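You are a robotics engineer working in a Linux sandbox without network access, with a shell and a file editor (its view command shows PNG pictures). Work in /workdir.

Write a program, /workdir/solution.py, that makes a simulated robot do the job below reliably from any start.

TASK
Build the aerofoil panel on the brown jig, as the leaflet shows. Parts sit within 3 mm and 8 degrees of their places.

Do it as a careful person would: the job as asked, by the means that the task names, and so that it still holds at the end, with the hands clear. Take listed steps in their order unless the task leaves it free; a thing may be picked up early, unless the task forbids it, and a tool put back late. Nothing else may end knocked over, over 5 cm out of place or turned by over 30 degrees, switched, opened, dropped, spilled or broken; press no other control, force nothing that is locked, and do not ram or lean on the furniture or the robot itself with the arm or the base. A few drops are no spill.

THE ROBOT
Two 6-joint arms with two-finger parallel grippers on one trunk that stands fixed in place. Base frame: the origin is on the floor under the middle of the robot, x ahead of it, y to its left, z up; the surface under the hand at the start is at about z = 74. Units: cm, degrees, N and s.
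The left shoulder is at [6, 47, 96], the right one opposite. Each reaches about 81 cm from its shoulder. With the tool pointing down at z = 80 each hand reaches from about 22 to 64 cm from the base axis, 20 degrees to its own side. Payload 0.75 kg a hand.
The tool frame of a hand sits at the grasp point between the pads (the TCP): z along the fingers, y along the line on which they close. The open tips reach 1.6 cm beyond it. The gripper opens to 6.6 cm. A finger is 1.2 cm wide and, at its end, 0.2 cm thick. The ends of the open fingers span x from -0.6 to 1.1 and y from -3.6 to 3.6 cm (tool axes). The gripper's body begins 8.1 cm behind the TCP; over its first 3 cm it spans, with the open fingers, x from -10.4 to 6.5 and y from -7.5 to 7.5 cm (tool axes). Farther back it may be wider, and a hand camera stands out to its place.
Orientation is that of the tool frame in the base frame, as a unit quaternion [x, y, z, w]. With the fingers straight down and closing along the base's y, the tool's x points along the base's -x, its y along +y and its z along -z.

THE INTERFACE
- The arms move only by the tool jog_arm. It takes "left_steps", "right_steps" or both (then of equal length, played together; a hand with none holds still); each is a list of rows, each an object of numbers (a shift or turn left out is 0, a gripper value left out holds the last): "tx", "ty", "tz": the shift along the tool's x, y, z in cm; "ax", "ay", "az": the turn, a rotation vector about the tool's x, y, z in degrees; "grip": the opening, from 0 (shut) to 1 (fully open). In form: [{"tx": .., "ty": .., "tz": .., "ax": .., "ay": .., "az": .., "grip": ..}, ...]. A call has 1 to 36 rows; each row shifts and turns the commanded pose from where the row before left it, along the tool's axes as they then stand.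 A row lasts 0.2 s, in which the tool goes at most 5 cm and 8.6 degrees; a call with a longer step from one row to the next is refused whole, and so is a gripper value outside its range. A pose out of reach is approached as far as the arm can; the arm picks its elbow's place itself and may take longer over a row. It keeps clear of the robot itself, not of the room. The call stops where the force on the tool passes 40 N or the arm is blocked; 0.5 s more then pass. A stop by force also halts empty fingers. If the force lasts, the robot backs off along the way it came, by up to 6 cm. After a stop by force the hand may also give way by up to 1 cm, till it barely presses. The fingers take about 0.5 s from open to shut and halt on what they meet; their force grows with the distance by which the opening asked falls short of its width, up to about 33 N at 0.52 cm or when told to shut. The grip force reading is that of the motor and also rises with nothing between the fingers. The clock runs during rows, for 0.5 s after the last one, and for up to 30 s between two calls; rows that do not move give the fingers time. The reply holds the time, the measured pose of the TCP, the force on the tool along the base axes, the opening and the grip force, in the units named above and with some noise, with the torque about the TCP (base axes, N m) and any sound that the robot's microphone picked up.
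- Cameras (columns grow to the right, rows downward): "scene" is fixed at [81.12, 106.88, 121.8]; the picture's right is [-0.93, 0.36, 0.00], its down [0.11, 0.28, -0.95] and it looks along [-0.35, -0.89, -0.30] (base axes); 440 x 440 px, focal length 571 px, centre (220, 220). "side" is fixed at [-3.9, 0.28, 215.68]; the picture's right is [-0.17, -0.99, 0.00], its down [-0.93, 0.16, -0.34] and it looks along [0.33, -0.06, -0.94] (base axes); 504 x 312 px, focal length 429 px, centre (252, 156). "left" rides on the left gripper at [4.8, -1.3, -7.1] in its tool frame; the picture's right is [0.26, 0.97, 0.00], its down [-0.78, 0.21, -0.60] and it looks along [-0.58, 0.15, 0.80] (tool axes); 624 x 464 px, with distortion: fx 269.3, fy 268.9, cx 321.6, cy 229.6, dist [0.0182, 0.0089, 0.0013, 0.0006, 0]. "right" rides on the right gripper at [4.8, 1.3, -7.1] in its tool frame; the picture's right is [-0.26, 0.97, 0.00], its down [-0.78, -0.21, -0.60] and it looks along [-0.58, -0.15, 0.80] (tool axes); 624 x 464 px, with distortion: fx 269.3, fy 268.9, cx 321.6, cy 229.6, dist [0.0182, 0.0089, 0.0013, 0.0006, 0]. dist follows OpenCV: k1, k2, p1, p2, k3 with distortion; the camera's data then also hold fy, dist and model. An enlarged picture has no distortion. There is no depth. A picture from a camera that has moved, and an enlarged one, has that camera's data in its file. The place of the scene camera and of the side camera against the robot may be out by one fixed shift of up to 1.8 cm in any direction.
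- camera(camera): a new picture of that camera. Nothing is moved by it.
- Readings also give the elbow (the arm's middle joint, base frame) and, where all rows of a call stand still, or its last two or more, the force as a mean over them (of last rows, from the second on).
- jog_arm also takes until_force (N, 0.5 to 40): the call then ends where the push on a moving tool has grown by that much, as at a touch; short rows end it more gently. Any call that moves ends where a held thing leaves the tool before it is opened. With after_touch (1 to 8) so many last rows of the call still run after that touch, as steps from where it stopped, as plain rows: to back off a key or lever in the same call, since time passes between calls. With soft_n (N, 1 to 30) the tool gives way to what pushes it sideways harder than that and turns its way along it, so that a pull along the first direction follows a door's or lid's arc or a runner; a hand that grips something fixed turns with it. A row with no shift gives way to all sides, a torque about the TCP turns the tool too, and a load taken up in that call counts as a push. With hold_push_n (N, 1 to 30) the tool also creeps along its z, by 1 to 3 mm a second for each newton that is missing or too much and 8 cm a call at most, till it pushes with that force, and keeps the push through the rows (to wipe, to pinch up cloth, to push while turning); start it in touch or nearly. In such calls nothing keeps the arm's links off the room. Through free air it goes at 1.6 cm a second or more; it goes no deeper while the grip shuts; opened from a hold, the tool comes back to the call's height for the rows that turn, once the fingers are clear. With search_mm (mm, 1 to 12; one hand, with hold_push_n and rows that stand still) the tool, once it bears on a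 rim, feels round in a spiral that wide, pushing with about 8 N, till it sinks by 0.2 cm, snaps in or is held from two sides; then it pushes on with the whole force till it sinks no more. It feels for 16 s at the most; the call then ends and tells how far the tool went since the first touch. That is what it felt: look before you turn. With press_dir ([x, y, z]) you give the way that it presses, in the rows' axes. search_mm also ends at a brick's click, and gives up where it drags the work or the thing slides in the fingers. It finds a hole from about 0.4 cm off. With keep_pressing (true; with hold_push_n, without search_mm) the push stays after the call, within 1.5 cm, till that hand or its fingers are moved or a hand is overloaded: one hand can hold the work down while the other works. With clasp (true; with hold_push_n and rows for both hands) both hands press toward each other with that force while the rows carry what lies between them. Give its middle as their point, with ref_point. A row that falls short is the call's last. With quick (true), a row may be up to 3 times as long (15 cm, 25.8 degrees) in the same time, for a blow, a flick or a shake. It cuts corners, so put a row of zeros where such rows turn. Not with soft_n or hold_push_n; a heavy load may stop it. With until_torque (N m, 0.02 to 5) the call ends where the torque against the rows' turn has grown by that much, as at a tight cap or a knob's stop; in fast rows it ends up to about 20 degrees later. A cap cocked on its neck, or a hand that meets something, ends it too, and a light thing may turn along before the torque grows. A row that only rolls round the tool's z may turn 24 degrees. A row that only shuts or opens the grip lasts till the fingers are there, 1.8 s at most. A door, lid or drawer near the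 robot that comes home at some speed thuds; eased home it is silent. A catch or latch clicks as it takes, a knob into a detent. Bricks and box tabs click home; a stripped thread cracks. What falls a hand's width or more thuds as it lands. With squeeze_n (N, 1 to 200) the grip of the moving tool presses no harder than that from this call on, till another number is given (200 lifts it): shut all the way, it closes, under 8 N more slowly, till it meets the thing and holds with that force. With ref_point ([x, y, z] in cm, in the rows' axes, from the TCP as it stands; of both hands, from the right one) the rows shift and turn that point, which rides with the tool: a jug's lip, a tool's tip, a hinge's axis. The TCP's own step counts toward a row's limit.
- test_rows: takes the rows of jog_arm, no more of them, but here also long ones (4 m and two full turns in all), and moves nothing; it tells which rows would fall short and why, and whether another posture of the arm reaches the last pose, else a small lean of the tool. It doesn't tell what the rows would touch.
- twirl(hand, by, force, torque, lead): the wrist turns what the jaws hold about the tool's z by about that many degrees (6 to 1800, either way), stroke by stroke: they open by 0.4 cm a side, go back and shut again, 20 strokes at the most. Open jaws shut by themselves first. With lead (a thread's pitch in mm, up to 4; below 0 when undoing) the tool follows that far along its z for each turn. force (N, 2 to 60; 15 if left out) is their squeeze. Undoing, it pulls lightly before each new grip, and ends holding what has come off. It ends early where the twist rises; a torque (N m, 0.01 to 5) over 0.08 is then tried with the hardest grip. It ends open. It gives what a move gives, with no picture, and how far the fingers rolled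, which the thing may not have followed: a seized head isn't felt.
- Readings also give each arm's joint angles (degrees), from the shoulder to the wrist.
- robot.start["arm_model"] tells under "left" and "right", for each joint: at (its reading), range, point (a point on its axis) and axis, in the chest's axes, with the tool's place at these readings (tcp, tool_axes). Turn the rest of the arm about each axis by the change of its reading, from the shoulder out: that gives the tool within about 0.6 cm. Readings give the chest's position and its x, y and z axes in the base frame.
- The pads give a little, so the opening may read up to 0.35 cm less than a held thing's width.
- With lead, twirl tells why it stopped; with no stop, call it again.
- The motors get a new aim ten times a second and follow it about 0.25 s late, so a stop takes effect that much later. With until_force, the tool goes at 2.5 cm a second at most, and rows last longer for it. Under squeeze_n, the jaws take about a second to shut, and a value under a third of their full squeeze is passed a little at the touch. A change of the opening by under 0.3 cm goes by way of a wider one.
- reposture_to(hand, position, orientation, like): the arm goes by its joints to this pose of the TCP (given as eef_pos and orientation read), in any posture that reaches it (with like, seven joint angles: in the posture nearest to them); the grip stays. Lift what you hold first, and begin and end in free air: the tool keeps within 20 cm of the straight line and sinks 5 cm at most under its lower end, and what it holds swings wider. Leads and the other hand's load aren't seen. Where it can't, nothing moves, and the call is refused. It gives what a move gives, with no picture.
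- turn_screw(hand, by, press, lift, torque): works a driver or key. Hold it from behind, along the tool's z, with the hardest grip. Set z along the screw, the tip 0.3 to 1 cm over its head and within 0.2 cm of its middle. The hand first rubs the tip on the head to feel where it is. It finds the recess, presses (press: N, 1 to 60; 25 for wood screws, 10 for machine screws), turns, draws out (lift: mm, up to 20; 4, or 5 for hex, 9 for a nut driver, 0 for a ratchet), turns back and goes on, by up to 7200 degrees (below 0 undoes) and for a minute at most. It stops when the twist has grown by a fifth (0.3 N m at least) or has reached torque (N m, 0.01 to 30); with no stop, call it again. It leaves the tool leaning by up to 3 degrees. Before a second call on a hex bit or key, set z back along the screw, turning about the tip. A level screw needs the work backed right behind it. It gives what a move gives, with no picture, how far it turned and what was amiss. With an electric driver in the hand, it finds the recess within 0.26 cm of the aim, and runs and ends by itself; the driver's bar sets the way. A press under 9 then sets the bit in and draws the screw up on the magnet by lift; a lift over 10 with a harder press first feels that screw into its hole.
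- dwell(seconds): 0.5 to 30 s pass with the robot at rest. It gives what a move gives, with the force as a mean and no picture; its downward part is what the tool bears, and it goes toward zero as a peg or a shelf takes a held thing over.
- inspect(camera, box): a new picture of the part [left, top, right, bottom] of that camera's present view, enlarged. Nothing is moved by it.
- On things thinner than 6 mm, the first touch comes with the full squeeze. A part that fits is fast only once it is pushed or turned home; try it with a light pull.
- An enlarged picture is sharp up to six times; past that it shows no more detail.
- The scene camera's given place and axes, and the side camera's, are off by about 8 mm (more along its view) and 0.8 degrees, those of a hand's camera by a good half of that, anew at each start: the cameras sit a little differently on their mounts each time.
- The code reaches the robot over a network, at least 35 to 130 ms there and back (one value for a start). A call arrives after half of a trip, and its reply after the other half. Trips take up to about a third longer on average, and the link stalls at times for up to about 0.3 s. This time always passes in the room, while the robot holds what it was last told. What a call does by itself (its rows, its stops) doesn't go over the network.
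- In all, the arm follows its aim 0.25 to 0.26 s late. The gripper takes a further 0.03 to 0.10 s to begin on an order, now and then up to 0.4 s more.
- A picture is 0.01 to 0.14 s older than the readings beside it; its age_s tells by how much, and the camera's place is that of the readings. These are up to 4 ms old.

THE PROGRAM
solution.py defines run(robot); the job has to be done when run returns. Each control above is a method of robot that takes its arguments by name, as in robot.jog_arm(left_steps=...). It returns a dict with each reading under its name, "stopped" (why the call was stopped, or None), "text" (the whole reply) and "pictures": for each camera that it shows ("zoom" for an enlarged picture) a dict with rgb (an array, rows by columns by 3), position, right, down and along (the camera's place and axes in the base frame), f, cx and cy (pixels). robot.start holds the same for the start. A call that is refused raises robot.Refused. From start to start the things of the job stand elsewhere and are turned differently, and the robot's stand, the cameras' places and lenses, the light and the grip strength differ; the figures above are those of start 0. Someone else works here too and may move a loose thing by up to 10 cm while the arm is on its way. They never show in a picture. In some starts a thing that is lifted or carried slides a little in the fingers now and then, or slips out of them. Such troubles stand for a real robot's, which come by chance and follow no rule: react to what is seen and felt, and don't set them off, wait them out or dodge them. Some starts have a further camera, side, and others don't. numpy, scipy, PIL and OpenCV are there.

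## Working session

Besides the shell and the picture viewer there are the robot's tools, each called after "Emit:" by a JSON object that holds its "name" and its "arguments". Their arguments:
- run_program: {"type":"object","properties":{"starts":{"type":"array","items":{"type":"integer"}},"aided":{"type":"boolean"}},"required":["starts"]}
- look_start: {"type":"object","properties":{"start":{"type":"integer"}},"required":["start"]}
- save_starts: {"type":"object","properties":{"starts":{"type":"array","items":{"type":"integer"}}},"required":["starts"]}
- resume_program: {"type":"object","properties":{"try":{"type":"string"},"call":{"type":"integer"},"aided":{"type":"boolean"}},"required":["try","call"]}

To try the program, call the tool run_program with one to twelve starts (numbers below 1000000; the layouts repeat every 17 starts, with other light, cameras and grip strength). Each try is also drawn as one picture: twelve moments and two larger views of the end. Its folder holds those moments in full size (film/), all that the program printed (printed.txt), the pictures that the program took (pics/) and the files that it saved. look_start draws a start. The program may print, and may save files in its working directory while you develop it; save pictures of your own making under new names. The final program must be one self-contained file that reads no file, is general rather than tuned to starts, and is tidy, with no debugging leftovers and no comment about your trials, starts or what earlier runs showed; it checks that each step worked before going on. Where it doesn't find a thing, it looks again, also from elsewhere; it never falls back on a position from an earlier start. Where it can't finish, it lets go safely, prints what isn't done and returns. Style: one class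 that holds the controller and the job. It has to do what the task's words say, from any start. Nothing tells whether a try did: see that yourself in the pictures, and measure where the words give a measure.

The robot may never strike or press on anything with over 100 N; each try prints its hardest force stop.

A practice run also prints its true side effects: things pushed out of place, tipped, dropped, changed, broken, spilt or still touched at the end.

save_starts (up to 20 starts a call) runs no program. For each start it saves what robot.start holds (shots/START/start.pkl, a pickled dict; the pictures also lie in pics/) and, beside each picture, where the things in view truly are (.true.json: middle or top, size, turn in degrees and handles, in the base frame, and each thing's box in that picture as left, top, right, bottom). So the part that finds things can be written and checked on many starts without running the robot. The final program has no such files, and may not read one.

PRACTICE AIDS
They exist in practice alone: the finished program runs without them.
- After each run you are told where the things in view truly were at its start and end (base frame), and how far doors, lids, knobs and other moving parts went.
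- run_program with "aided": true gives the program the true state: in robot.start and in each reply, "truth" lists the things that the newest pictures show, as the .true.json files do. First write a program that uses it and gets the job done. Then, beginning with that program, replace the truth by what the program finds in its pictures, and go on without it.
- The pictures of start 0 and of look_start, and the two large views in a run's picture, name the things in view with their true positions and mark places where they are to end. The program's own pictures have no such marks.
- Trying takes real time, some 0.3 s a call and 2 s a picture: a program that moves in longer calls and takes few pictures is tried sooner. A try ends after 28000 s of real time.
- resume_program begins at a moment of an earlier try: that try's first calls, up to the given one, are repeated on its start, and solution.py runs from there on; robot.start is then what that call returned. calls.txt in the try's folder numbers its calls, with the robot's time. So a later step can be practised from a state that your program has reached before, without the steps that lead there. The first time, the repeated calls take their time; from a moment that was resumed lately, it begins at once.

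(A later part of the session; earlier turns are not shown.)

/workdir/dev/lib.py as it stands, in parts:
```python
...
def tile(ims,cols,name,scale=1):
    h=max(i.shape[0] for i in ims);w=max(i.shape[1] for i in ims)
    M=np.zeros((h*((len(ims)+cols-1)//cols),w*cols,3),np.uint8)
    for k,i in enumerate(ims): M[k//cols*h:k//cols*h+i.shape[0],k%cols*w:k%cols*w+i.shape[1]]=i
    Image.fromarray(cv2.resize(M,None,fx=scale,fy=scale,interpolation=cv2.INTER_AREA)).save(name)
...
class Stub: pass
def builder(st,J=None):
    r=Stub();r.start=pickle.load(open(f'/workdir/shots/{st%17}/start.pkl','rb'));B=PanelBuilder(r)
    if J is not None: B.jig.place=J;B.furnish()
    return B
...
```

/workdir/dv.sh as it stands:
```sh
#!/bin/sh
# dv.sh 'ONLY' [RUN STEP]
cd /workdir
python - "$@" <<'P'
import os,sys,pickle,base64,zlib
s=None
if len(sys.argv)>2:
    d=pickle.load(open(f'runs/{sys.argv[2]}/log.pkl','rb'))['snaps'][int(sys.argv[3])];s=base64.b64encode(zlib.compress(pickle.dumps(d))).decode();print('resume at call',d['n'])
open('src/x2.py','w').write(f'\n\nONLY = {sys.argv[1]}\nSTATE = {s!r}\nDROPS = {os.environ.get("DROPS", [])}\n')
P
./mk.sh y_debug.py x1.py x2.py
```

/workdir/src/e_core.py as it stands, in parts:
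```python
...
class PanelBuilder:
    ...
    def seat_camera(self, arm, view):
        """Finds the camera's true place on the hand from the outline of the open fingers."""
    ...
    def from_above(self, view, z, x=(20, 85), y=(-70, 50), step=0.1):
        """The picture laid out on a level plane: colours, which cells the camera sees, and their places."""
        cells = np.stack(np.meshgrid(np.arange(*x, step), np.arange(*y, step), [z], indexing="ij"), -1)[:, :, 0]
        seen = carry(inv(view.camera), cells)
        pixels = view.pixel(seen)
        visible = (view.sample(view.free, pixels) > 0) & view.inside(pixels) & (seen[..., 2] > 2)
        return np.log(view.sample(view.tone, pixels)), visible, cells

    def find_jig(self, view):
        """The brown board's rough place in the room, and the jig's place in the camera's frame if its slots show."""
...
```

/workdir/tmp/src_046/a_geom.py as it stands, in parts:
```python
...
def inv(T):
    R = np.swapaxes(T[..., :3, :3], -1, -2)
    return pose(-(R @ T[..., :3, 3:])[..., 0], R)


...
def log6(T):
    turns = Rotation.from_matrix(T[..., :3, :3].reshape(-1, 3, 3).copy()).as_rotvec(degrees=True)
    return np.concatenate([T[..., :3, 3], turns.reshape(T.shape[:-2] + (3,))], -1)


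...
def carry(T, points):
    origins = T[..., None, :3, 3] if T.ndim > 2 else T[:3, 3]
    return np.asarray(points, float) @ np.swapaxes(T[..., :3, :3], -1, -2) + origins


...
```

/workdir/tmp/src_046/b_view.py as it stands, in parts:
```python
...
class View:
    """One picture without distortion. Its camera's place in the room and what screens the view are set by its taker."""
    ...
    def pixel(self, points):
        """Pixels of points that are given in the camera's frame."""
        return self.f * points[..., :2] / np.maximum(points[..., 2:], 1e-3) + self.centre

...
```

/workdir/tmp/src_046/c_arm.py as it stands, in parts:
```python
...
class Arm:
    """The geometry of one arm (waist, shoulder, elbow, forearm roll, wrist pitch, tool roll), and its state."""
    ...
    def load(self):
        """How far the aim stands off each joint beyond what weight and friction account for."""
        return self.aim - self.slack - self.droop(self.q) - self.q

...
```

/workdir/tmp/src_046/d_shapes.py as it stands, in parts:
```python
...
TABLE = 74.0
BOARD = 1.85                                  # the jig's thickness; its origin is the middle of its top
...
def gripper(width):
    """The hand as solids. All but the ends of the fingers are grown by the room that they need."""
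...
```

Emit:
{"name": "save_starts", "arguments": {"starts": [540,541,542,543,544,545,546,547,548,549,550,551,552,553,554,555,556,557,558,559]}}

```text
shots/540: start.pkl, pics/000_scene.true.json, pics/000_right.true.json, pics/000_left.true.json, pics/000_side.true.json
shots/541: start.pkl, pics/000_scene.true.json, pics/000_right.true.json, pics/000_left.true.json, pics/000_side.true.json
shots/542: start.pkl, pics/000_scene.true.json, pics/000_right.true.json, pics/000_left.true.json, pics/000_side.true.json
shots/543: start.pkl, pics/000_scene.true.json, pics/000_right.true.json, pics/000_left.true.json, pics/000_side.true.json
shots/544: start.pkl, pics/000_scene.true.json, pics/000_right.true.json, pics/000_left.true.json, pics/000_side.true.json
shots/545: start.pkl, pics/000_scene.true.json, pics/000_right.true.json, pics/000_left.true.json, pics/000_side.true.json
shots/546: start.pkl, pics/000_scene.true.json, pics/000_right.true.json, pics/000_left.true.json, pics/000_side.true.json
shots/547: start.pkl, pics/000_scene.true.json, pics/000_right.true.json, pics/000_left.true.json, pics/000_side.true.json
shots/548: start.pkl, pics/000_scene.true.json, pics/000_right.true.json, pics/000_left.true.json, pics/000_side.true.json
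shots/549: start.pkl, pics/000_scene.true.json, pics/000_right.true.json, pics/000_left.true.json, pics/000_side.true.json
shots/550: start.pkl, pics/000_scene.true.json, pics/000_right.true.json, pics/000_left.true.json, pics/000_side.true.json
shots/551: start.pkl, pics/000_scene.true.json, pics/000_right.true.json, pics/000_left.true.json, pics/000_side.true.json
shots/552: start.pkl, pics/000_scene.true.json, pics/000_right.true.json, pics/000_left.true.json, pics/000_side.true.json
shots/553: start.pkl, pics/000_scene.true.json, pics/000_right.true.json, pics/000_left.true.json, pics/000_side.true.json
shots/554: start.pkl, pics/000_scene.true.json, pics/000_right.true.json, pics/000_left.true.json, pics/000_side.true.json
shots/555: start.pkl, pics/000_scene.true.json, pics/000_right.true.json, pics/000_left.true.json, pics/000_side.true.json
shots/556: start.pkl, pics/000_scene.true.json, pics/000_right.true.json, pics/000_left.true.json, pics/000_side.true.json
shots/557: start.pkl, pics/000_scene.true.json, pics/000_right.true.json, pics/000_left.true.json, pics/000_side.true.json
shots/558: start.pkl, pics/000_scene.true.json, pics/000_right.true.json, pics/000_left.true.json, pics/000_side.true.json
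shots/559: start.pkl, pics/000_scene.true.json, pics/000_right.true.json, pics/000_left.true.json, pics/000_side.true.json
```

```bash
cd /workdir && ls shots | wc -l && diff -r tmp/src_046 src | grep -v '^Only' | head -70; ls -d runs/04[78]* | tr '\n' ' '
```

```text
237
diff -r tmp/src_046/d_kinds.py src/d_kinds.py
117c117
<                Seat("spruce spar", shift(-3.29, 0, 2.2), 0.8), Seat("carbon tube", shift(2.93, 0, 1.38), 1.0),
---
>                Seat("spruce spar", shift(-3.21, 0, 2.2), 0.8), Seat("carbon tube", shift(2.93, 0, 1.38), 1.0),
diff -r tmp/src_046/e_core.py src/e_core.py
200a201,213
>     def fit_jig(self, view, expected, spread, start):
>         """The jig's fit in a picture, and the spread that it allowed for: a wider one if that fits much better."""
>         screens, wider = self.screens(view, self.jig), spread + doubt(0.3, 0.2)
>         fit = view.fit(self.reference, expected, spread, screens, (5, 3, 2), start)
>         if fit.share < 0.7 and fit.count > 10:
>             outline = view.edges(self.reference, expected, screens, 6)
>             guesses = expected @ shift(*self.random.normal(0, 0.5, (3, 2000)))
>             start, _ = self.climb(lambda places: view.scores(outline, places, 1.5), guesses, [0.15] * 3 + [0.1] * 3, 3)
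>             other = view.fit(self.reference, expected, wider, screens, (5, 3, 2), start)
>             if other.share > fit.share + 0.12:
>                 return other, wider
>         return fit, spread
> 
211,212c224
<         screens = self.screens(view, self.jig)
<         place, left_over, share, _, count = view.fit(self.reference, expected, spread, screens, (5, 3, 2), start)
---
>         (place, left_over, share, _, count), spread = self.fit_jig(view, expected, spread, start)
237,239c249,251
<         red, green, blue = np.moveaxis(colour, 2, 0)
<         clipped = red > np.log(272)
<         warm = np.where(clipped, red - blue > 0.15, (red - blue > 0.35) & (red - green > 0.05))
---
>         clipped, grey = colour[..., 0] > np.log(272), np.median(np.log(view.tone[view.free > 0]), 0)
>         red, green, blue = np.moveaxis(colour - grey, 2, 0)
>         warm = np.where(clipped, red - blue > 0.15, (red - blue > 0.3) & (red - green > 0.05))
diff -r tmp/src_046/h_move.py src/h_move.py
271c271
<             if distance > 0.16:
---
>             if distance > 0.13:
diff -r tmp/src_046/i_job.py src/i_job.py
166c166,167
<             if max(self.measure_seat(views[::2] if thing.kind.long else best[:2], thing, place)) > 0.22:
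---
>             beside, over = self.measure_seat(views[::2] if thing.kind.long else best[:2], thing, place)
>             if beside > (0.16 if thing.kind.shoves else 0.22) or over > 0.22:
diff -r tmp/src_046/x1.py src/x1.py
43,45c43,46
<         fit, c0 = view.fit, view.camera
<         def spy(*a): self.fitted = fit(*a); return self.fitted
<         view.fit = spy; ok = super().calibrate(view, start); view.fit = fit; self.keep(view); f = self.fitted; d = log6(inv(c0) @ view.camera)
---
>         fit, c0, fits = view.fit, view.camera, []
>         def spy(*a): fits.append(fit(*a)); return fits[-1]
>         view.fit = spy; ok = super().calibrate(view, start); view.fit = fit; self.keep(view); f = fits[0]; d = log6(inv(c0) @ view.camera)
>         if len(fits) > 1 and fits[1].share > f.share + .12: self.say('WIDE', f'{f.share:.2f} {fits[1].share:.2f}', f2(d)); f = fits[1]; self.out += ' W'
diff -r tmp/src_046/x2.py src/x2.py
3c3
< ONLY = [0]
---
> ONLY = None
runs/047_start330 runs/047_start331 runs/047_start332 runs/047_start333 runs/047_start334 runs/047_start335 runs/047_start336 runs/047_start337 runs/047_start338 runs/047_start339 runs/047_start340 runs/047_start341 
```

```bash
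cd /workdir/dev && cat > r5.py <<'E'
from lib import *
rows=[]
for st in list(range(400,560)):
    if not os.path.exists(f'/workdir/shots/{st}/start.pkl'): continue
    r=Stub();r.start=pickle.load(open(f'/workdir/shots/{st}/start.pkl','rb'))
    if 'B' not in dir(): B=PanelBuilder(r)
    for name in ('right','left'):
        arm=Arm(name,r.start);v=View(r.start['pictures'][name]);m0=arm.mount
        free=v.valid.copy()
        for t in v.pixel(carry(inv(arm.mount),gripper(6.6).triangles)): cv2.fillConvexPoly(free,np.clip(t,-3000,3000).astype(np.int32),0)
        ok=B.seat_camera(arm,v);d=log6(inv(m0)@arm.mount)
        raw=r.start['pictures'][name]['rgb'].astype(np.float32);g=raw.mean(2)
        med=np.median(v.rgb[free>0],0);l=np.log(med+10)
        clip=(v.rgb[free>0].max(1)>250).mean()
        noise=np.median(abs(g-cv2.GaussianBlur(g,(0,0),1.5))[free>0])
        s=cv2.GaussianBlur(g,(0,0),.5);a=np.hypot(*np.gradient(s));b=np.hypot(*np.gradient(cv2.GaussianBlur(g,(0,0),2)))
        e=(b>np.percentile(b,98));sharp=np.percentile(a[e],90)/np.percentile(b[e],90)
        rows.append((st,name=='left',med.mean(),l[0]-l[2],l[1]-(l[0]+l[2])/2,clip,noise,sharp,ok,np.linalg.norm(d[:3]),np.linalg.norm(d[3:]),v.f))
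R=np.array(rows,float);np.save('../tmp/cams.npy',R)
for k,n in enumerate('bright warm green clip noise sharp ok dpos dang f'.split(),2):
    o=np.argsort(R[:,k]);f=lambda i:f"{int(R[i,0])}{'rl'[int(R[i,1])]}:{R[i,k]:.2f}"
    print(n.ljust(7),*map(f,o[:5]),f'| {np.median(R[:,k]):.2f} |',*map(f,o[-5:]))
E
timeout 570 python r5.py
```

```text
bright  486r:92.89 496r:94.61 524r:97.51 528l:101.47 511r:102.22 | 135.12 | 430r:183.75 497l:186.00 429l:189.01 423l:190.56 521r:204.61
warm    480l:-0.15 490r:-0.06 507r:-0.05 503r:-0.05 543r:-0.04 | 0.11 | 409r:0.25 417l:0.25 475l:0.27 417r:0.27 523l:0.29
green   555l:-0.04 415l:-0.04 551l:-0.04 459r:-0.04 531l:-0.04 | -0.00 | 457r:0.05 406r:0.05 466l:0.05 559r:0.05 413r:0.05
clip    413r:0.00 414r:0.00 415r:0.00 415l:0.00 408l:0.00 | 0.00 | 467r:0.08 429l:0.09 455l:0.10 521r:0.11 430r:0.12
noise   516r:0.62 493r:0.63 460r:0.65 420r:0.67 425r:0.69 | 1.29 | 514l:2.11 555r:2.16 419l:2.17 550r:2.21 519r:2.28
sharp   428l:1.71 552r:1.75 429l:1.78 534l:1.80 500l:1.80 | 2.24 | 448r:2.78 468r:2.82 449r:2.86 519r:2.86 485r:2.88
ok      400r:1.00 400l:1.00 401r:1.00 401l:1.00 402r:1.00 | 1.00 | 557l:1.00 558r:1.00 558l:1.00 559r:1.00 559l:1.00
dpos    467l:0.04 423r:0.08 413l:0.09 437r:0.12 470r:0.13 | 0.55 | 513l:1.42 476r:1.46 468l:1.48 481l:1.50 450r:1.66
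dang    410r:0.01 454l:0.02 440r:0.07 475l:0.08 500l:0.08 | 0.31 | 424l:0.76 477l:0.78 400r:0.81 537r:0.86 420l:0.97
f       400r:269.30 400l:269.30 401r:269.30 401l:269.30 402r:269.30 | 269.30 | 557l:269.30 558r:269.30 558l:269.30 559r:269.30 559l:269.30
```

```bash
cd /workdir && ./dv.sh None && grep -c fit_jig solution.py
```

```text
2
```

Emit:
{"name": "run_program", "arguments": {"starts": [339,332,486,521,430,429,480,523,417,552,450,519]}}

```text
start 339: the program ran to its end; ended at 1254 s after 839 calls; force stops 0; side effects: none; picture: runs/056_start339/film.png
truly, at the start (base frame, cm): plywood rib middle [48.0, 29.1, 76.3], turned -90.0 degrees; plywood rib middle [48.0, 26.5, 76.3], turned -90.0 degrees; end rib middle [48.0, 23.9, 76.3], turned -90.0 degrees; plywood rib middle [48.0, 21.3, 76.3], turned -90.0 degrees; plywood rib middle [48.0, 18.7, 76.3], turned -90.0 degrees; plywood rib middle [48.0, 16.1, 76.3], turned -90.0 degrees; end rib middle [48.0, 13.5, 76.3], turned -90.0 degrees; plywood rib middle [48.0, 10.9, 76.3], turned -90.0 degrees; spruce spar middle [26.9, -12.5, 74.4], turned -91.0 degrees; spruce spar middle [35.1, -13.0, 75.6], turned -90.0 degrees; carbon tube middle [32.2, -13.0, 75.6], turned -90.0 degrees; foam nose block middle [57.6, -52.2, 75.3], turned -102.0 degrees; foam nose block middle [37.1, -42.0, 75.3], turned 103.0 degrees; foam nose block middle [28.5, -46.0, 75.3], turned -74.0 degrees; foam nose block middle [62.5, -43.1, 75.3], turned -137.0 degrees; foam nose block middle [53.4, -62.4, 75.3], turned -35.0 degrees
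truly, at the end (base frame, cm): plywood rib middle [49.5, -15.3, 76.5], turned -90.0 degrees; plywood rib middle [49.5, -10.7, 76.5], turned -90.0 degrees; end rib middle [49.5, 3.2, 76.5], turned -90.0 degrees; plywood rib middle [49.5, -1.5, 76.5], turned -90.0 degrees; plywood rib middle [49.5, -6.1, 76.5], turned -90.0 degrees; plywood rib middle [49.5, -19.9, 76.5], turned -90.0 degrees; end rib middle [49.5, -29.2, 76.5], turned -90.0 degrees; plywood rib middle [49.5, -24.5, 76.5], turned -90.0 degrees; spruce spar middle [46.0, -12.9, 78.0], turned -90.0 degrees; spruce spar middle [46.0, -12.9, 76.2], turned -90.0 degrees; carbon tube middle [52.2, -13.0, 77.1], turned -90.0 degrees; foam nose block middle [43.3, -17.7, 77.1], turned -90.0 degrees; foam nose block middle [43.3, -22.3, 77.1], turned -90.0 degrees; foam nose block middle [43.3, -3.8, 77.1], turned -90.0 degrees; foam nose block middle [43.2, -26.9, 77.1], turned -90.0 degrees; foam nose block middle [43.3, 0.8, 77.1], turned -90.0 degrees
jig [49.6 -12.5]  s:57 cpu 130 The panel is built.

start 332: the program crashed; ended at 66 s after 58 calls; force stops 0; side effects: none; picture: runs/056_start332/film.png
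truly, at the start (base frame, cm): plywood rib middle [48.0, 29.1, 76.3], turned -90.0 degrees; plywood rib middle [48.0, 26.5, 76.3], turned -90.0 degrees; end rib middle [48.0, 23.9, 76.3], turned -90.0 degrees; plywood rib middle [48.0, 21.3, 76.3], turned -90.0 degrees; plywood rib middle [48.0, 18.7, 76.3], turned -90.0 degrees; plywood rib middle [48.0, 16.1, 76.3], turned -90.0 degrees; end rib middle [48.0, 13.5, 76.3], turned -90.0 degrees; plywood rib middle [48.0, 10.9, 76.3], turned -90.0 degrees; spruce spar middle [29.1, -13.0, 75.6], turned -90.0 degrees; spruce spar middle [35.1, -13.0, 75.6], turned -90.0 degrees; carbon tube middle [32.2, -13.0, 75.6], turned -90.0 degrees; foam nose block middle [36.4, -49.6, 75.3], turned -125.0 degrees; foam nose block middle [60.8, -58.5, 75.3], turned -176.0 degrees; foam nose block middle [38.0, -56.5, 75.3], turned 81.0 degrees; foam nose block middle [48.7, -46.0, 75.3], turned -155.0 degrees; foam nose block middle [48.1, -54.4, 75.3], turned 103.0 degrees
truly, at the end (base frame, cm): plywood rib middle [48.0, 29.1, 76.3], turned -90.0 degrees; plywood rib middle [48.0, 26.5, 76.3], turned -90.0 degrees; end rib middle [48.0, 23.9, 76.3], turned -90.0 degrees; plywood rib middle [48.0, 21.3, 76.3], turned -90.0 degrees; plywood rib middle [48.0, 18.7, 76.3], turned -90.0 degrees; plywood rib middle [48.0, 16.1, 76.3], turned -90.0 degrees; end rib middle [48.0, 13.5, 76.3], turned -90.0 degrees; plywood rib middle [48.0, 10.9, 76.3], turned -90.0 degrees; spruce spar middle [29.1, -13.0, 75.6], turned -90.0 degrees; spruce spar middle [35.1, -13.0, 75.6], turned -90.0 degrees; carbon tube middle [32.2, -13.0, 75.6], turned -90.0 degrees; foam nose block middle [36.4, -49.6, 75.3], turned -125.0 degrees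; foam nose block middle [60.8, -58.5, 75.3], turned -176.0 degrees; foam nose block middle [38.0, -56.5, 75.3], turned 81.0 degrees; foam nose block middle [48.7, -46.0, 75.3], turned -155.0 degrees; foam nose block middle [48.1, -54.4, 75.3], turned 103.0 degrees
Traceback (most recent call last):
  File "solution.py", line 2520, in run
    print('jig', f2(B.jig.place[:2, 3], 1), B.out, f'cpu {time.process_time() - t0:.0f}', text.getvalue().strip().split('\n')[-1][:70])
                    ~~~~~~~~~~~^^^^^^^
TypeError: 'NoneType' object is not subscriptable

start 486: the program ran to its end; ended at 1188 s after 813 calls; force stops 0; side effects: none; picture: runs/056_start486/film.png
truly, at the start (base frame, cm): plywood rib middle [48.0, 34.1, 76.3], turned -90.0 degrees; plywood rib middle [48.0, 31.5, 76.3], turned -90.0 degrees; end rib middle [48.0, 28.9, 76.3], turned -90.0 degrees; plywood rib middle [48.0, 26.3, 76.3], turned -90.0 degrees; plywood rib middle [48.0, 23.7, 76.3], turned -90.0 degrees; plywood rib middle [48.0, 21.1, 76.3], turned -90.0 degrees; end rib middle [48.0, 18.5, 76.3], turned -90.0 degrees; plywood rib middle [48.0, 15.9, 76.3], turned -90.0 degrees; spruce spar middle [28.0, -8.1, 75.2], turned -96.0 degrees; spruce spar middle [35.1, -8.0, 75.6], turned -90.0 degrees; carbon tube middle [32.2, -8.0, 75.6], turned -90.0 degrees; foam nose block middle [38.4, -58.1, 75.3], turned -8.0 degrees; foam nose block middle [61.8, -47.4, 75.3], turned 93.0 degrees; foam nose block middle [46.5, -48.7, 75.3], turned -149.0 degrees; foam nose block middle [37.7, -38.2, 75.3], turned 34.0 degrees; foam nose block middle [48.2, -32.7, 75.3], turned 7.0 degrees
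truly, at the end (base frame, cm): plywood rib middle [49.5, -19.5, 76.5], turned -90.0 degrees; plywood rib middle [49.5, -14.9, 76.5], turned -90.0 degrees; end rib middle [49.5, 8.2, 76.5], turned -90.0 degrees; plywood rib middle [49.5, -10.3, 76.5], turned -90.0 degrees; plywood rib middle [49.5, 3.5, 76.5], turned -90.0 degrees; plywood rib middle [49.5, -1.1, 76.5], turned -90.0 degrees; end rib middle [49.5, -24.2, 76.5], turned -90.0 degrees; plywood rib middle [49.5, -5.7, 76.5], turned -90.0 degrees; spruce spar middle [46.0, -8.0, 76.2], turned 90.0 degrees; spruce spar middle [46.1, -8.0, 78.0], turned 90.0 degrees; carbon tube middle [52.2, -8.0, 77.1], turned 90.0 degrees; foam nose block middle [43.3, 1.3, 77.1], turned -90.0 degrees; foam nose block middle [43.3, -3.3, 77.1], turned -90.0 degrees; foam nose block middle [43.3, -17.3, 77.1], turned -90.0 degrees; foam nose block middle [43.3, -12.7, 77.1], turned -90.0 degrees; foam nose block middle [43.1, -21.8, 77.1], turned -90.0 degrees
jig [48.8 -8.0]  s:59 13:43!! cpu 132 The panel is built.

start 521: the program ran to its end; ended at 1262 s after 881 calls; force stops 0; side effects: none; picture: runs/056_start521/film.png
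truly, at the start (base frame, cm): plywood rib middle [48.0, 34.1, 76.3], turned -90.0 degrees; plywood rib middle [48.0, 31.5, 76.3], turned -90.0 degrees; end rib middle [48.0, 28.9, 76.3], turned -90.0 degrees; plywood rib middle [48.0, 26.3, 76.3], turned -90.0 degrees; plywood rib middle [48.0, 23.7, 76.3], turned -90.0 degrees; plywood rib middle [48.0, 21.1, 76.3], turned -90.0 degrees; end rib middle [48.0, 18.5, 76.3], turned -90.0 degrees; plywood rib middle [48.0, 15.9, 76.3], turned -90.0 degrees; spruce spar middle [25.5, -11.4, 74.4], turned -90.0 degrees; spruce spar middle [35.1, -8.0, 75.6], turned -90.0 degrees; carbon tube middle [32.2, -8.0, 75.6], turned -90.0 degrees; foam nose block middle [38.6, -53.1, 75.3], turned 3.0 degrees; foam nose block middle [69.1, -39.3, 75.3], turned 17.0 degrees; foam nose block middle [50.4, -52.1, 75.3], turned -120.0 degrees; foam nose block middle [44.1, -33.8, 75.3], turned 31.0 degrees; foam nose block middle [52.7, -35.0, 75.3], turned -104.0 degrees
truly, at the end (base frame, cm): plywood rib middle [49.5, -19.5, 76.5], turned -90.0 degrees; plywood rib middle [49.5, -14.9, 76.5], turned -90.0 degrees; end rib middle [49.5, 8.2, 76.5], turned -90.0 degrees; plywood rib middle [49.5, -10.3, 76.5], turned -90.0 degrees; plywood rib middle [49.5, 3.5, 76.5], turned -90.0 degrees; plywood rib middle [49.5, -1.1, 76.5], turned -90.0 degrees; end rib middle [49.5, -24.2, 76.5], turned -90.0 degrees; plywood rib middle [49.5, -5.7, 76.5], turned -90.0 degrees; spruce spar middle [46.0, -8.2, 78.0], turned -90.0 degrees; spruce spar middle [46.0, -8.1, 76.2], turned -90.0 degrees; carbon tube middle [52.2, -8.2, 77.1], turned 90.0 degrees; foam nose block middle [43.3, 1.3, 77.1], turned -90.0 degrees; foam nose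 block middle [43.2, 5.8, 77.1], turned -90.0 degrees; foam nose block middle [43.2, -12.7, 77.1], turned -90.0 degrees; foam nose block middle [43.1, -17.2, 77.1], turned -90.0 degrees; foam nose block middle [43.2, -21.7, 77.1], turned -90.0 degrees
jig [49.4 -7.5]  W s:57 P L W PS L P L P L 17:104 cpu 133 The panel is built.

start 430: the program ran to its end; ended at 1270 s after 877 calls; force stops 0; side effects: none; picture: runs/056_start430/film.png
truly, at the start (base frame, cm): plywood rib middle [48.0, 34.1, 76.3], turned -90.0 degrees; plywood rib middle [48.0, 31.5, 76.3], turned -90.0 degrees; end rib middle [48.0, 28.9, 76.3], turned -90.0 degrees; plywood rib middle [48.0, 26.3, 76.3], turned -90.0 degrees; plywood rib middle [48.0, 23.7, 76.3], turned -90.0 degrees; plywood rib middle [48.0, 21.1, 76.3], turned -90.0 degrees; end rib middle [48.0, 18.5, 76.3], turned -90.0 degrees; plywood rib middle [48.0, 15.9, 76.3], turned -90.0 degrees; spruce spar middle [28.4, -8.0, 75.6], turned -94.0 degrees; spruce spar middle [37.6, -7.8, 74.4], turned -89.0 degrees; carbon tube middle [32.2, -8.0, 75.6], turned -90.0 degrees; foam nose block middle [45.7, -55.2, 75.3], turned 90.0 degrees; foam nose block middle [68.0, -40.4, 75.3], turned -135.0 degrees; foam nose block middle [61.7, -52.9, 75.3], turned 105.0 degrees; foam nose block middle [57.1, -41.9, 75.3], turned 7.0 degrees; foam nose block middle [34.3, -57.7, 75.3], turned -83.0 degrees
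truly, at the end (base frame, cm): plywood rib middle [49.5, -14.9, 76.5], turned -90.0 degrees; plywood rib middle [49.5, 3.5, 76.5], turned -90.0 degrees; end rib middle [49.5, 8.2, 76.5], turned -90.0 degrees; plywood rib middle [49.5, -10.3, 76.5], turned -90.0 degrees; plywood rib middle [49.5, -1.1, 76.5], turned -90.0 degrees; plywood rib middle [49.5, -5.7, 76.5], turned -90.0 degrees; end rib middle [49.5, -24.2, 76.5], turned -90.0 degrees; plywood rib middle [49.5, -19.5, 76.5], turned -90.0 degrees; spruce spar middle [46.0, -8.1, 76.2], turned -90.0 degrees; spruce spar middle [46.0, -7.8, 78.0], turned -90.0 degrees; carbon tube middle [52.2, -8.0, 77.1], turned 90.0 degrees; foam nose block middle [43.2, -3.3, 77.1], turned -90.0 degrees; foam nose block middle [43.2, 1.3, 77.1], turned -90.0 degrees; foam nose block middle [43.2, -12.7, 77.1], turned -90.0 degrees; foam nose block middle [43.0, -17.3, 77.1], turned -90.0 degrees; foam nose block middle [43.1, 5.9, 77.1], turned -90.0 degrees
jig [49.4 -7.8]  s:65 P L PS L 16:56! L L cpu 133 The panel is built.

start 429: the program ran to its end; ended at 1198 s after 805 calls; force stops 0; side effects: none; picture: runs/056_start429/film.png
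truly, at the start (base frame, cm): plywood rib middle [48.0, 29.1, 76.3], turned -90.0 degrees; plywood rib middle [48.0, 26.5, 76.3], turned -90.0 degrees; end rib middle [48.0, 23.9, 76.3], turned -90.0 degrees; plywood rib middle [48.0, 21.3, 76.3], turned -90.0 degrees; plywood rib middle [48.0, 18.7, 76.3], turned -90.0 degrees; plywood rib middle [48.0, 16.1, 76.3], turned -90.0 degrees; end rib middle [48.0, 13.5, 76.3], turned -90.0 degrees; plywood rib middle [48.0, 10.9, 76.3], turned -90.0 degrees; spruce spar middle [26.6, -12.8, 74.4], turned -90.0 degrees; spruce spar middle [35.1, -13.0, 75.6], turned -90.0 degrees; carbon tube middle [32.2, -13.0, 75.6], turned -90.0 degrees; foam nose block middle [38.3, -37.6, 75.3], turned -64.0 degrees; foam nose block middle [47.6, -39.5, 75.3], turned -142.0 degrees; foam nose block middle [53.9, -49.3, 75.3], turned -145.0 degrees; foam nose block middle [61.5, -35.7, 75.3], turned 69.0 degrees; foam nose block middle [67.4, -49.1, 75.3], turned -56.0 degrees
truly, at the end (base frame, cm): plywood rib middle [49.5, -10.7, 76.5], turned -90.0 degrees; plywood rib middle [49.5, -15.3, 76.5], turned -90.0 degrees; end rib middle [49.5, 3.2, 76.5], turned -90.0 degrees; plywood rib middle [49.5, -1.5, 76.5], turned -90.0 degrees; plywood rib middle [49.5, -6.1, 76.5], turned -90.0 degrees; plywood rib middle [49.5, -19.9, 76.5], turned -90.0 degrees; end rib middle [49.5, -29.2, 76.5], turned -90.0 degrees; plywood rib middle [49.5, -24.5, 76.5], turned -90.0 degrees; spruce spar middle [46.0, -13.0, 76.2], turned -90.0 degrees; spruce spar middle [46.1, -12.8, 78.0], turned -90.0 degrees; carbon tube middle [52.2, -13.0, 77.1], turned -90.0 degrees; foam nose block middle [43.3, 0.9, 77.1], turned -90.0 degrees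; foam nose block middle [43.3, -22.2, 77.1], turned -90.0 degrees; foam nose block middle [43.3, -26.8, 77.1], turned -90.0 degrees; foam nose block middle [43.2, -8.3, 77.1], turned -90.0 degrees; foam nose block middle [43.3, -3.7, 77.1], turned -90.0 degrees
jig [49.5 -12.9]  s:61 P L 13:41!! P L cpu 130 The panel is built.

start 480: the program ran to its end; ended at 1152 s after 793 calls; force stops 0; side effects: none; picture: runs/056_start480/film.png
truly, at the start (base frame, cm): plywood rib middle [48.0, 29.1, 76.3], turned -90.0 degrees; plywood rib middle [48.0, 26.5, 76.3], turned -90.0 degrees; end rib middle [48.0, 23.9, 76.3], turned -90.0 degrees; plywood rib middle [48.0, 21.3, 76.3], turned -90.0 degrees; plywood rib middle [48.0, 18.7, 76.3], turned -90.0 degrees; plywood rib middle [48.0, 16.1, 76.3], turned -90.0 degrees; end rib middle [48.0, 13.5, 76.3], turned -90.0 degrees; plywood rib middle [48.0, 10.9, 76.3], turned -90.0 degrees; spruce spar middle [26.6, -12.8, 74.4], turned -90.0 degrees; spruce spar middle [35.1, -13.0, 75.6], turned -90.0 degrees; carbon tube middle [32.2, -13.0, 75.6], turned -90.0 degrees; foam nose block middle [38.3, -37.6, 75.3], turned -64.0 degrees; foam nose block middle [47.6, -39.5, 75.3], turned -142.0 degrees; foam nose block middle [53.9, -49.3, 75.3], turned -145.0 degrees; foam nose block middle [61.5, -35.7, 75.3], turned 69.0 degrees; foam nose block middle [67.4, -49.1, 75.3], turned -56.0 degrees
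truly, at the end (base frame, cm): plywood rib middle [49.5, -10.7, 76.5], turned -90.0 degrees; plywood rib middle [49.5, -15.3, 76.5], turned -90.0 degrees; end rib middle [49.5, 3.2, 76.5], turned -90.0 degrees; plywood rib middle [49.5, -1.5, 76.5], turned -90.0 degrees; plywood rib middle [49.5, -6.1, 76.5], turned -90.0 degrees; plywood rib middle [49.5, -19.9, 76.5], turned -90.0 degrees; end rib middle [49.5, -29.2, 76.5], turned -90.0 degrees; plywood rib middle [49.5, -24.5, 76.5], turned -90.0 degrees; spruce spar middle [46.0, -13.0, 78.0], turned 90.0 degrees; spruce spar middle [46.0, -13.0, 76.2], turned -90.0 degrees; carbon tube middle [52.2, -12.9, 77.1], turned -90.0 degrees; foam nose block middle [43.2, 0.8, 77.1], turned -90.0 degrees; foam nose block middle [43.1, -22.3, 77.1], turned -90.0 degrees; foam nose block middle [43.1, -17.7, 77.1], turned -90.0 degrees; foam nose block middle [43.2, -8.3, 77.1], turned -90.0 degrees; foam nose block middle [43.3, -3.7, 77.1], turned -90.0 degrees
jig [49.5 -12.9]  s:59 cpu 118 The panel is built.

start 523: the program ran to its end; ended at 1347 s after 908 calls; force stops 0; side effects: none; picture: runs/056_start523/film.png
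truly, at the start (base frame, cm): plywood rib middle [48.0, 34.1, 76.3], turned -90.0 degrees; plywood rib middle [48.0, 31.5, 76.3], turned -90.0 degrees; end rib middle [48.0, 28.9, 76.3], turned -90.0 degrees; plywood rib middle [48.0, 26.3, 76.3], turned -90.0 degrees; plywood rib middle [48.0, 23.7, 76.3], turned -90.0 degrees; plywood rib middle [48.0, 21.1, 76.3], turned -90.0 degrees; end rib middle [48.0, 18.5, 76.3], turned -90.0 degrees; plywood rib middle [48.0, 15.9, 76.3], turned -90.0 degrees; spruce spar middle [29.1, -8.0, 75.6], turned -90.0 degrees; spruce spar middle [36.4, -11.6, 75.6], turned -90.0 degrees; carbon tube middle [32.2, -8.0, 75.6], turned -90.0 degrees; foam nose block middle [58.2, -48.7, 75.3], turned 22.0 degrees; foam nose block middle [46.5, -32.6, 75.3], turned 5.0 degrees; foam nose block middle [32.4, -51.1, 75.3], turned -29.0 degrees; foam nose block middle [40.4, -55.1, 75.3], turned -4.0 degrees; foam nose block middle [42.7, -39.5, 75.3], turned 0.0 degrees
truly, at the end (base frame, cm): plywood rib middle [49.5, -19.5, 76.5], turned -90.0 degrees; plywood rib middle [49.5, -14.9, 76.5], turned -90.0 degrees; end rib middle [49.5, -24.2, 76.5], turned -90.0 degrees; plywood rib middle [49.5, -10.3, 76.5], turned -90.0 degrees; plywood rib middle [49.5, 3.5, 76.5], turned -90.0 degrees; plywood rib middle [49.5, -1.1, 76.5], turned -90.0 degrees; end rib middle [49.5, 8.2, 76.5], turned -90.0 degrees; plywood rib middle [49.5, -5.7, 76.5], turned -90.0 degrees; spruce spar middle [46.0, -7.9, 76.2], turned 90.0 degrees; spruce spar middle [46.1, -7.9, 78.0], turned -90.0 degrees; carbon tube middle [52.2, -8.1, 77.1], turned 90.0 degrees; foam nose block middle [43.4, -3.4, 77.1], turned -90.0 degrees; foam nose block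 middle [43.2, -21.8, 77.1], turned -90.0 degrees; foam nose block middle [43.2, 1.2, 77.1], turned -90.0 degrees; foam nose block middle [43.3, 5.8, 77.1], turned -90.0 degrees; foam nose block middle [43.3, -12.6, 77.1], turned -90.0 degrees
jig [49.1 -8.0]  s:59 P L 0:64 PS L PS L P L 17:66 P L L PS L cpu 135 The panel is built.

start 417: the program ran to its end; ended at 1334 s after 902 calls; force stops 0; side effects: none; picture: runs/056_start417/film.png
truly, at the start (base frame, cm): plywood rib middle [48.0, 29.1, 76.3], turned -90.0 degrees; plywood rib middle [48.0, 26.5, 76.3], turned -90.0 degrees; end rib middle [48.0, 23.9, 76.3], turned -90.0 degrees; plywood rib middle [48.0, 21.3, 76.3], turned -90.0 degrees; plywood rib middle [48.0, 18.7, 76.3], turned -90.0 degrees; plywood rib middle [48.0, 16.1, 76.3], turned -90.0 degrees; end rib middle [48.0, 13.5, 76.3], turned -90.0 degrees; plywood rib middle [48.0, 10.9, 76.3], turned -90.0 degrees; spruce spar middle [29.1, -13.0, 75.6], turned -90.0 degrees; spruce spar middle [35.1, -13.0, 75.6], turned -90.0 degrees; carbon tube middle [32.2, -13.0, 75.6], turned -90.0 degrees; foam nose block middle [36.4, -49.6, 75.3], turned -125.0 degrees; foam nose block middle [60.8, -58.5, 75.3], turned -176.0 degrees; foam nose block middle [38.0, -56.5, 75.3], turned 81.0 degrees; foam nose block middle [48.7, -46.0, 75.3], turned -155.0 degrees; foam nose block middle [48.1, -54.4, 75.3], turned 103.0 degrees
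truly, at the end (base frame, cm): plywood rib middle [49.5, -15.3, 76.5], turned -90.0 degrees; plywood rib middle [49.5, -10.7, 76.5], turned -90.0 degrees; end rib middle [49.5, 3.2, 76.5], turned -90.0 degrees; plywood rib middle [49.5, -1.5, 76.5], turned -90.0 degrees; plywood rib middle [49.5, -6.1, 76.5], turned -90.0 degrees; plywood rib middle [49.5, -19.9, 76.5], turned -90.0 degrees; end rib middle [49.5, -29.2, 76.5], turned -90.0 degrees; plywood rib middle [49.5, -24.5, 76.5], turned -90.0 degrees; spruce spar middle [46.0, -13.0, 76.2], turned -90.0 degrees; spruce spar middle [46.1, -12.9, 78.0], turned -90.0 degrees; carbon tube middle [52.3, -12.9, 77.1], turned -90.0 degrees; foam nose block middle [43.2, -3.9, 77.1], turned -90.0 degrees; foam nose block middle [43.2, -26.8, 77.1], turned -90.0 degrees; foam nose block middle [43.3, 0.7, 77.1], turned -90.0 degrees; foam nose block middle [43.3, -8.4, 77.1], turned -90.0 degrees; foam nose block middle [43.3, -22.2, 77.1], turned -90.0 degrees
jig [49.3 -12.5]  s:61 P L L P L PS L 13:67 P L 18:63 cpu 131 The panel is built.

start 552: the program ran to its end; ended at 1312 s after 876 calls; force stops 0; side effects: none; picture: runs/056_start552/film.png
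truly, at the start (base frame, cm): plywood rib middle [53.0, 29.1, 76.3], turned -90.0 degrees; plywood rib middle [53.0, 26.5, 76.3], turned -90.0 degrees; end rib middle [53.0, 23.9, 76.3], turned -90.0 degrees; plywood rib middle [53.0, 21.3, 76.3], turned -90.0 degrees; plywood rib middle [53.0, 18.7, 76.3], turned -90.0 degrees; plywood rib middle [53.0, 16.1, 76.3], turned -90.0 degrees; end rib middle [53.0, 13.5, 76.3], turned -90.0 degrees; plywood rib middle [53.0, 10.9, 76.3], turned -90.0 degrees; spruce spar middle [34.1, -13.0, 75.6], turned -90.0 degrees; spruce spar middle [40.1, -13.0, 75.6], turned -90.0 degrees; carbon tube middle [37.2, -13.0, 75.6], turned -90.0 degrees; foam nose block middle [34.1, -57.5, 75.3], turned 168.0 degrees; foam nose block middle [38.8, -36.0, 75.3], turned -19.0 degrees; foam nose block middle [74.7, -43.2, 75.3], turned 81.0 degrees; foam nose block middle [60.0, -49.7, 75.3], turned 81.0 degrees; foam nose block middle [70.9, -50.5, 75.3], turned -143.0 degrees
truly, at the end (base frame, cm): plywood rib middle [54.5, -15.3, 76.5], turned -90.0 degrees; plywood rib middle [54.5, -10.7, 76.5], turned -90.0 degrees; end rib middle [54.5, 3.2, 76.5], turned -90.0 degrees; plywood rib middle [54.5, -6.1, 76.5], turned -90.0 degrees; plywood rib middle [54.5, -1.5, 76.5], turned -90.0 degrees; plywood rib middle [54.5, -19.9, 76.5], turned -90.0 degrees; end rib middle [54.5, -29.2, 76.5], turned -90.0 degrees; plywood rib middle [54.5, -24.5, 76.5], turned -90.0 degrees; spruce spar middle [51.0, -12.9, 76.2], turned 90.0 degrees; spruce spar middle [51.1, -12.8, 78.0], turned -90.0 degrees; carbon tube middle [57.2, -12.9, 77.1], turned 90.0 degrees; foam nose block middle [48.2, -26.8, 77.1], turned -90.0 degrees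; foam nose block middle [48.3, -22.2, 77.1], turned -90.0 degrees; foam nose block middle [48.3, 0.9, 77.1], turned -90.0 degrees; foam nose block middle [48.3, -8.3, 77.1], turned -90.0 degrees; foam nose block middle [48.3, -3.7, 77.1], turned -90.0 degrees
jig [54.6 -12.3]  s:57 L P L P L 11:43!! L L cpu 145 The panel is built.

start 450: the program ran to its end; ended at 1353 s after 899 calls; force stops 0; side effects: none; picture: runs/056_start450/film.png
truly, at the start (base frame, cm): plywood rib middle [53.0, 29.1, 76.3], turned -90.0 degrees; plywood rib middle [53.0, 26.5, 76.3], turned -90.0 degrees; end rib middle [53.0, 23.9, 76.3], turned -90.0 degrees; plywood rib middle [53.0, 21.3, 76.3], turned -90.0 degrees; plywood rib middle [53.0, 18.7, 76.3], turned -90.0 degrees; plywood rib middle [53.0, 16.1, 76.3], turned -90.0 degrees; end rib middle [53.0, 13.5, 76.3], turned -90.0 degrees; plywood rib middle [53.0, 10.9, 76.3], turned -90.0 degrees; spruce spar middle [34.1, -13.0, 75.6], turned -90.0 degrees; spruce spar middle [40.1, -13.0, 75.6], turned -90.0 degrees; carbon tube middle [37.2, -13.0, 75.6], turned -90.0 degrees; foam nose block middle [34.1, -57.5, 75.3], turned 168.0 degrees; foam nose block middle [38.8, -36.0, 75.3], turned -19.0 degrees; foam nose block middle [74.7, -43.2, 75.3], turned 81.0 degrees; foam nose block middle [60.0, -49.8, 75.3], turned 81.0 degrees; foam nose block middle [70.9, -50.5, 75.3], turned -143.0 degrees
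truly, at the end (base frame, cm): plywood rib middle [54.5, -15.3, 76.5], turned -90.0 degrees; plywood rib middle [54.5, -10.7, 76.5], turned -90.0 degrees; end rib middle [54.5, 3.2, 76.5], turned -90.0 degrees; plywood rib middle [54.5, -6.1, 76.5], turned -90.0 degrees; plywood rib middle [54.5, -1.5, 76.5], turned -90.0 degrees; plywood rib middle [54.5, -19.9, 76.5], turned -90.0 degrees; end rib middle [54.5, -29.2, 76.5], turned -90.0 degrees; plywood rib middle [54.5, -24.5, 76.5], turned -90.0 degrees; spruce spar middle [51.0, -13.0, 76.2], turned 90.0 degrees; spruce spar middle [51.1, -12.9, 78.0], turned -90.0 degrees; carbon tube middle [57.2, -12.9, 77.1], turned 90.0 degrees; foam nose block middle [48.3, -26.8, 77.1], turned -90.0 degrees; foam nose block middle [48.3, -22.2, 77.1], turned -90.0 degrees; foam nose block middle [48.3, 0.8, 77.1], turned -90.0 degrees; foam nose block middle [48.3, -17.6, 77.1], turned -90.0 degrees; foam nose block middle [48.2, -3.7, 77.1], turned -90.0 degrees
jig [54.5 -12.4]  s:57 P L 16:40! L cpu 132 The panel is built.

start 519: the program ran to its end; ended at 1143 s after 787 calls; force stops 0; side effects: none; picture: runs/056_start519/film.png
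truly, at the start (base frame, cm): plywood rib middle [48.0, 29.1, 76.3], turned -90.0 degrees; plywood rib middle [48.0, 26.5, 76.3], turned -90.0 degrees; end rib middle [48.0, 23.9, 76.3], turned -90.0 degrees; plywood rib middle [48.0, 21.3, 76.3], turned -90.0 degrees; plywood rib middle [48.0, 18.7, 76.3], turned -90.0 degrees; plywood rib middle [48.0, 16.1, 76.3], turned -90.0 degrees; end rib middle [48.0, 13.5, 76.3], turned -90.0 degrees; plywood rib middle [48.0, 10.9, 76.3], turned -90.0 degrees; spruce spar middle [29.1, -13.0, 75.6], turned -90.0 degrees; spruce spar middle [35.1, -13.0, 75.6], turned -90.0 degrees; carbon tube middle [32.2, -13.0, 75.6], turned -90.0 degrees; foam nose block middle [36.4, -49.6, 75.3], turned -125.0 degrees; foam nose block middle [60.8, -58.5, 75.3], turned -176.0 degrees; foam nose block middle [38.0, -56.5, 75.3], turned 81.0 degrees; foam nose block middle [48.7, -46.0, 75.3], turned -155.0 degrees; foam nose block middle [48.1, -54.4, 75.3], turned 103.0 degrees
truly, at the end (base frame, cm): plywood rib middle [49.5, -15.3, 76.5], turned -90.0 degrees; plywood rib middle [49.5, -10.7, 76.5], turned -90.0 degrees; end rib middle [49.5, 3.2, 76.5], turned -90.0 degrees; plywood rib middle [49.5, -1.5, 76.5], turned -90.0 degrees; plywood rib middle [49.5, -6.1, 76.5], turned -90.0 degrees; plywood rib middle [49.5, -19.9, 76.5], turned -90.0 degrees; end rib middle [49.5, -29.2, 76.5], turned -90.0 degrees; plywood rib middle [49.5, -24.5, 76.5], turned -90.0 degrees; spruce spar middle [46.0, -13.0, 76.2], turned -90.0 degrees; spruce spar middle [46.1, -13.0, 78.0], turned -90.0 degrees; carbon tube middle [52.2, -12.9, 77.1], turned -90.0 degrees; foam nose block middle [43.3, -3.7, 77.1], turned -90.0 degrees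; foam nose block middle [43.3, -22.3, 77.1], turned -90.0 degrees; foam nose block middle [43.3, 0.8, 77.1], turned -90.0 degrees; foam nose block middle [43.3, -8.3, 77.1], turned -90.0 degrees; foam nose block middle [43.1, -26.8, 77.1], turned -90.0 degrees
jig [49.3 -12.5]  W s:57 P L cpu 119 The panel is built.
```

```bash
cd /workdir/dev && python - <<'E'
from lib import *
r='/workdir/runs/056_start332';B=builder(332);arm=B.right;ims=[]
fs=sorted(glob.glob(r+'/pics/*_right.png'))[1:]
print(len(fs))
for f in fs[:6]:
    pic=json.load(open(f[:-3]+'json'));pic['rgb']=np.array(Image.open(f).convert('RGB'));v=View(pic);v.free=v.valid.copy()
    for t in v.pixel(carry(inv(arm.mount),gripper(6.6).triangles)): cv2.fillConvexPoly(v.free,np.clip(t,-3000,3000).astype(np.int32),0)
    a,b=B.find_jig(v)
    colour,seen,cells=B.from_above(v,TABLE+BOARD);grey=np.median(np.log(v.tone[v.free>0]),0);rr,g,bb=np.moveaxis(colour-grey,2,0)
    print(os.path.basename(f),np.exp(grey)-25,None if a is None else a[:2,3],b is not None)
    im=np.clip(np.exp(colour)-25,0,255).astype(np.uint8)*seen[...,None];m=((rr-bb>.3)&(rr-g>.05)&seen)
    ims+= [cv2.resize(pic['rgb'],(468,348)),cv2.resize(im[:,300:1000],(375,348)),cv2.resize(np.dstack([m]*3).astype(np.uint8)[:,300:1000]*255,(375,348))]
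tile(ims[:9],3,'../tmp/m.png')
E
```

```text
27
006_right.png [149.62 126.76 111.55] [ 49.88 -13.39] False
009_right.png [152.92 131.51 121.34] [ 49.09 -13.33] False
011_right.png [160.24 140.91 125.57] [ 49.13 -13.02] True
013_right.png [138.65 128.1  111.33] [ 49.7 -10. ] False
016_right.png [157.42 136.31 126.79] [ 49.42 -13.54] False
018_right.png [148.15 129.08 115.5 ] [ 49.15 -13.1 ] True
```

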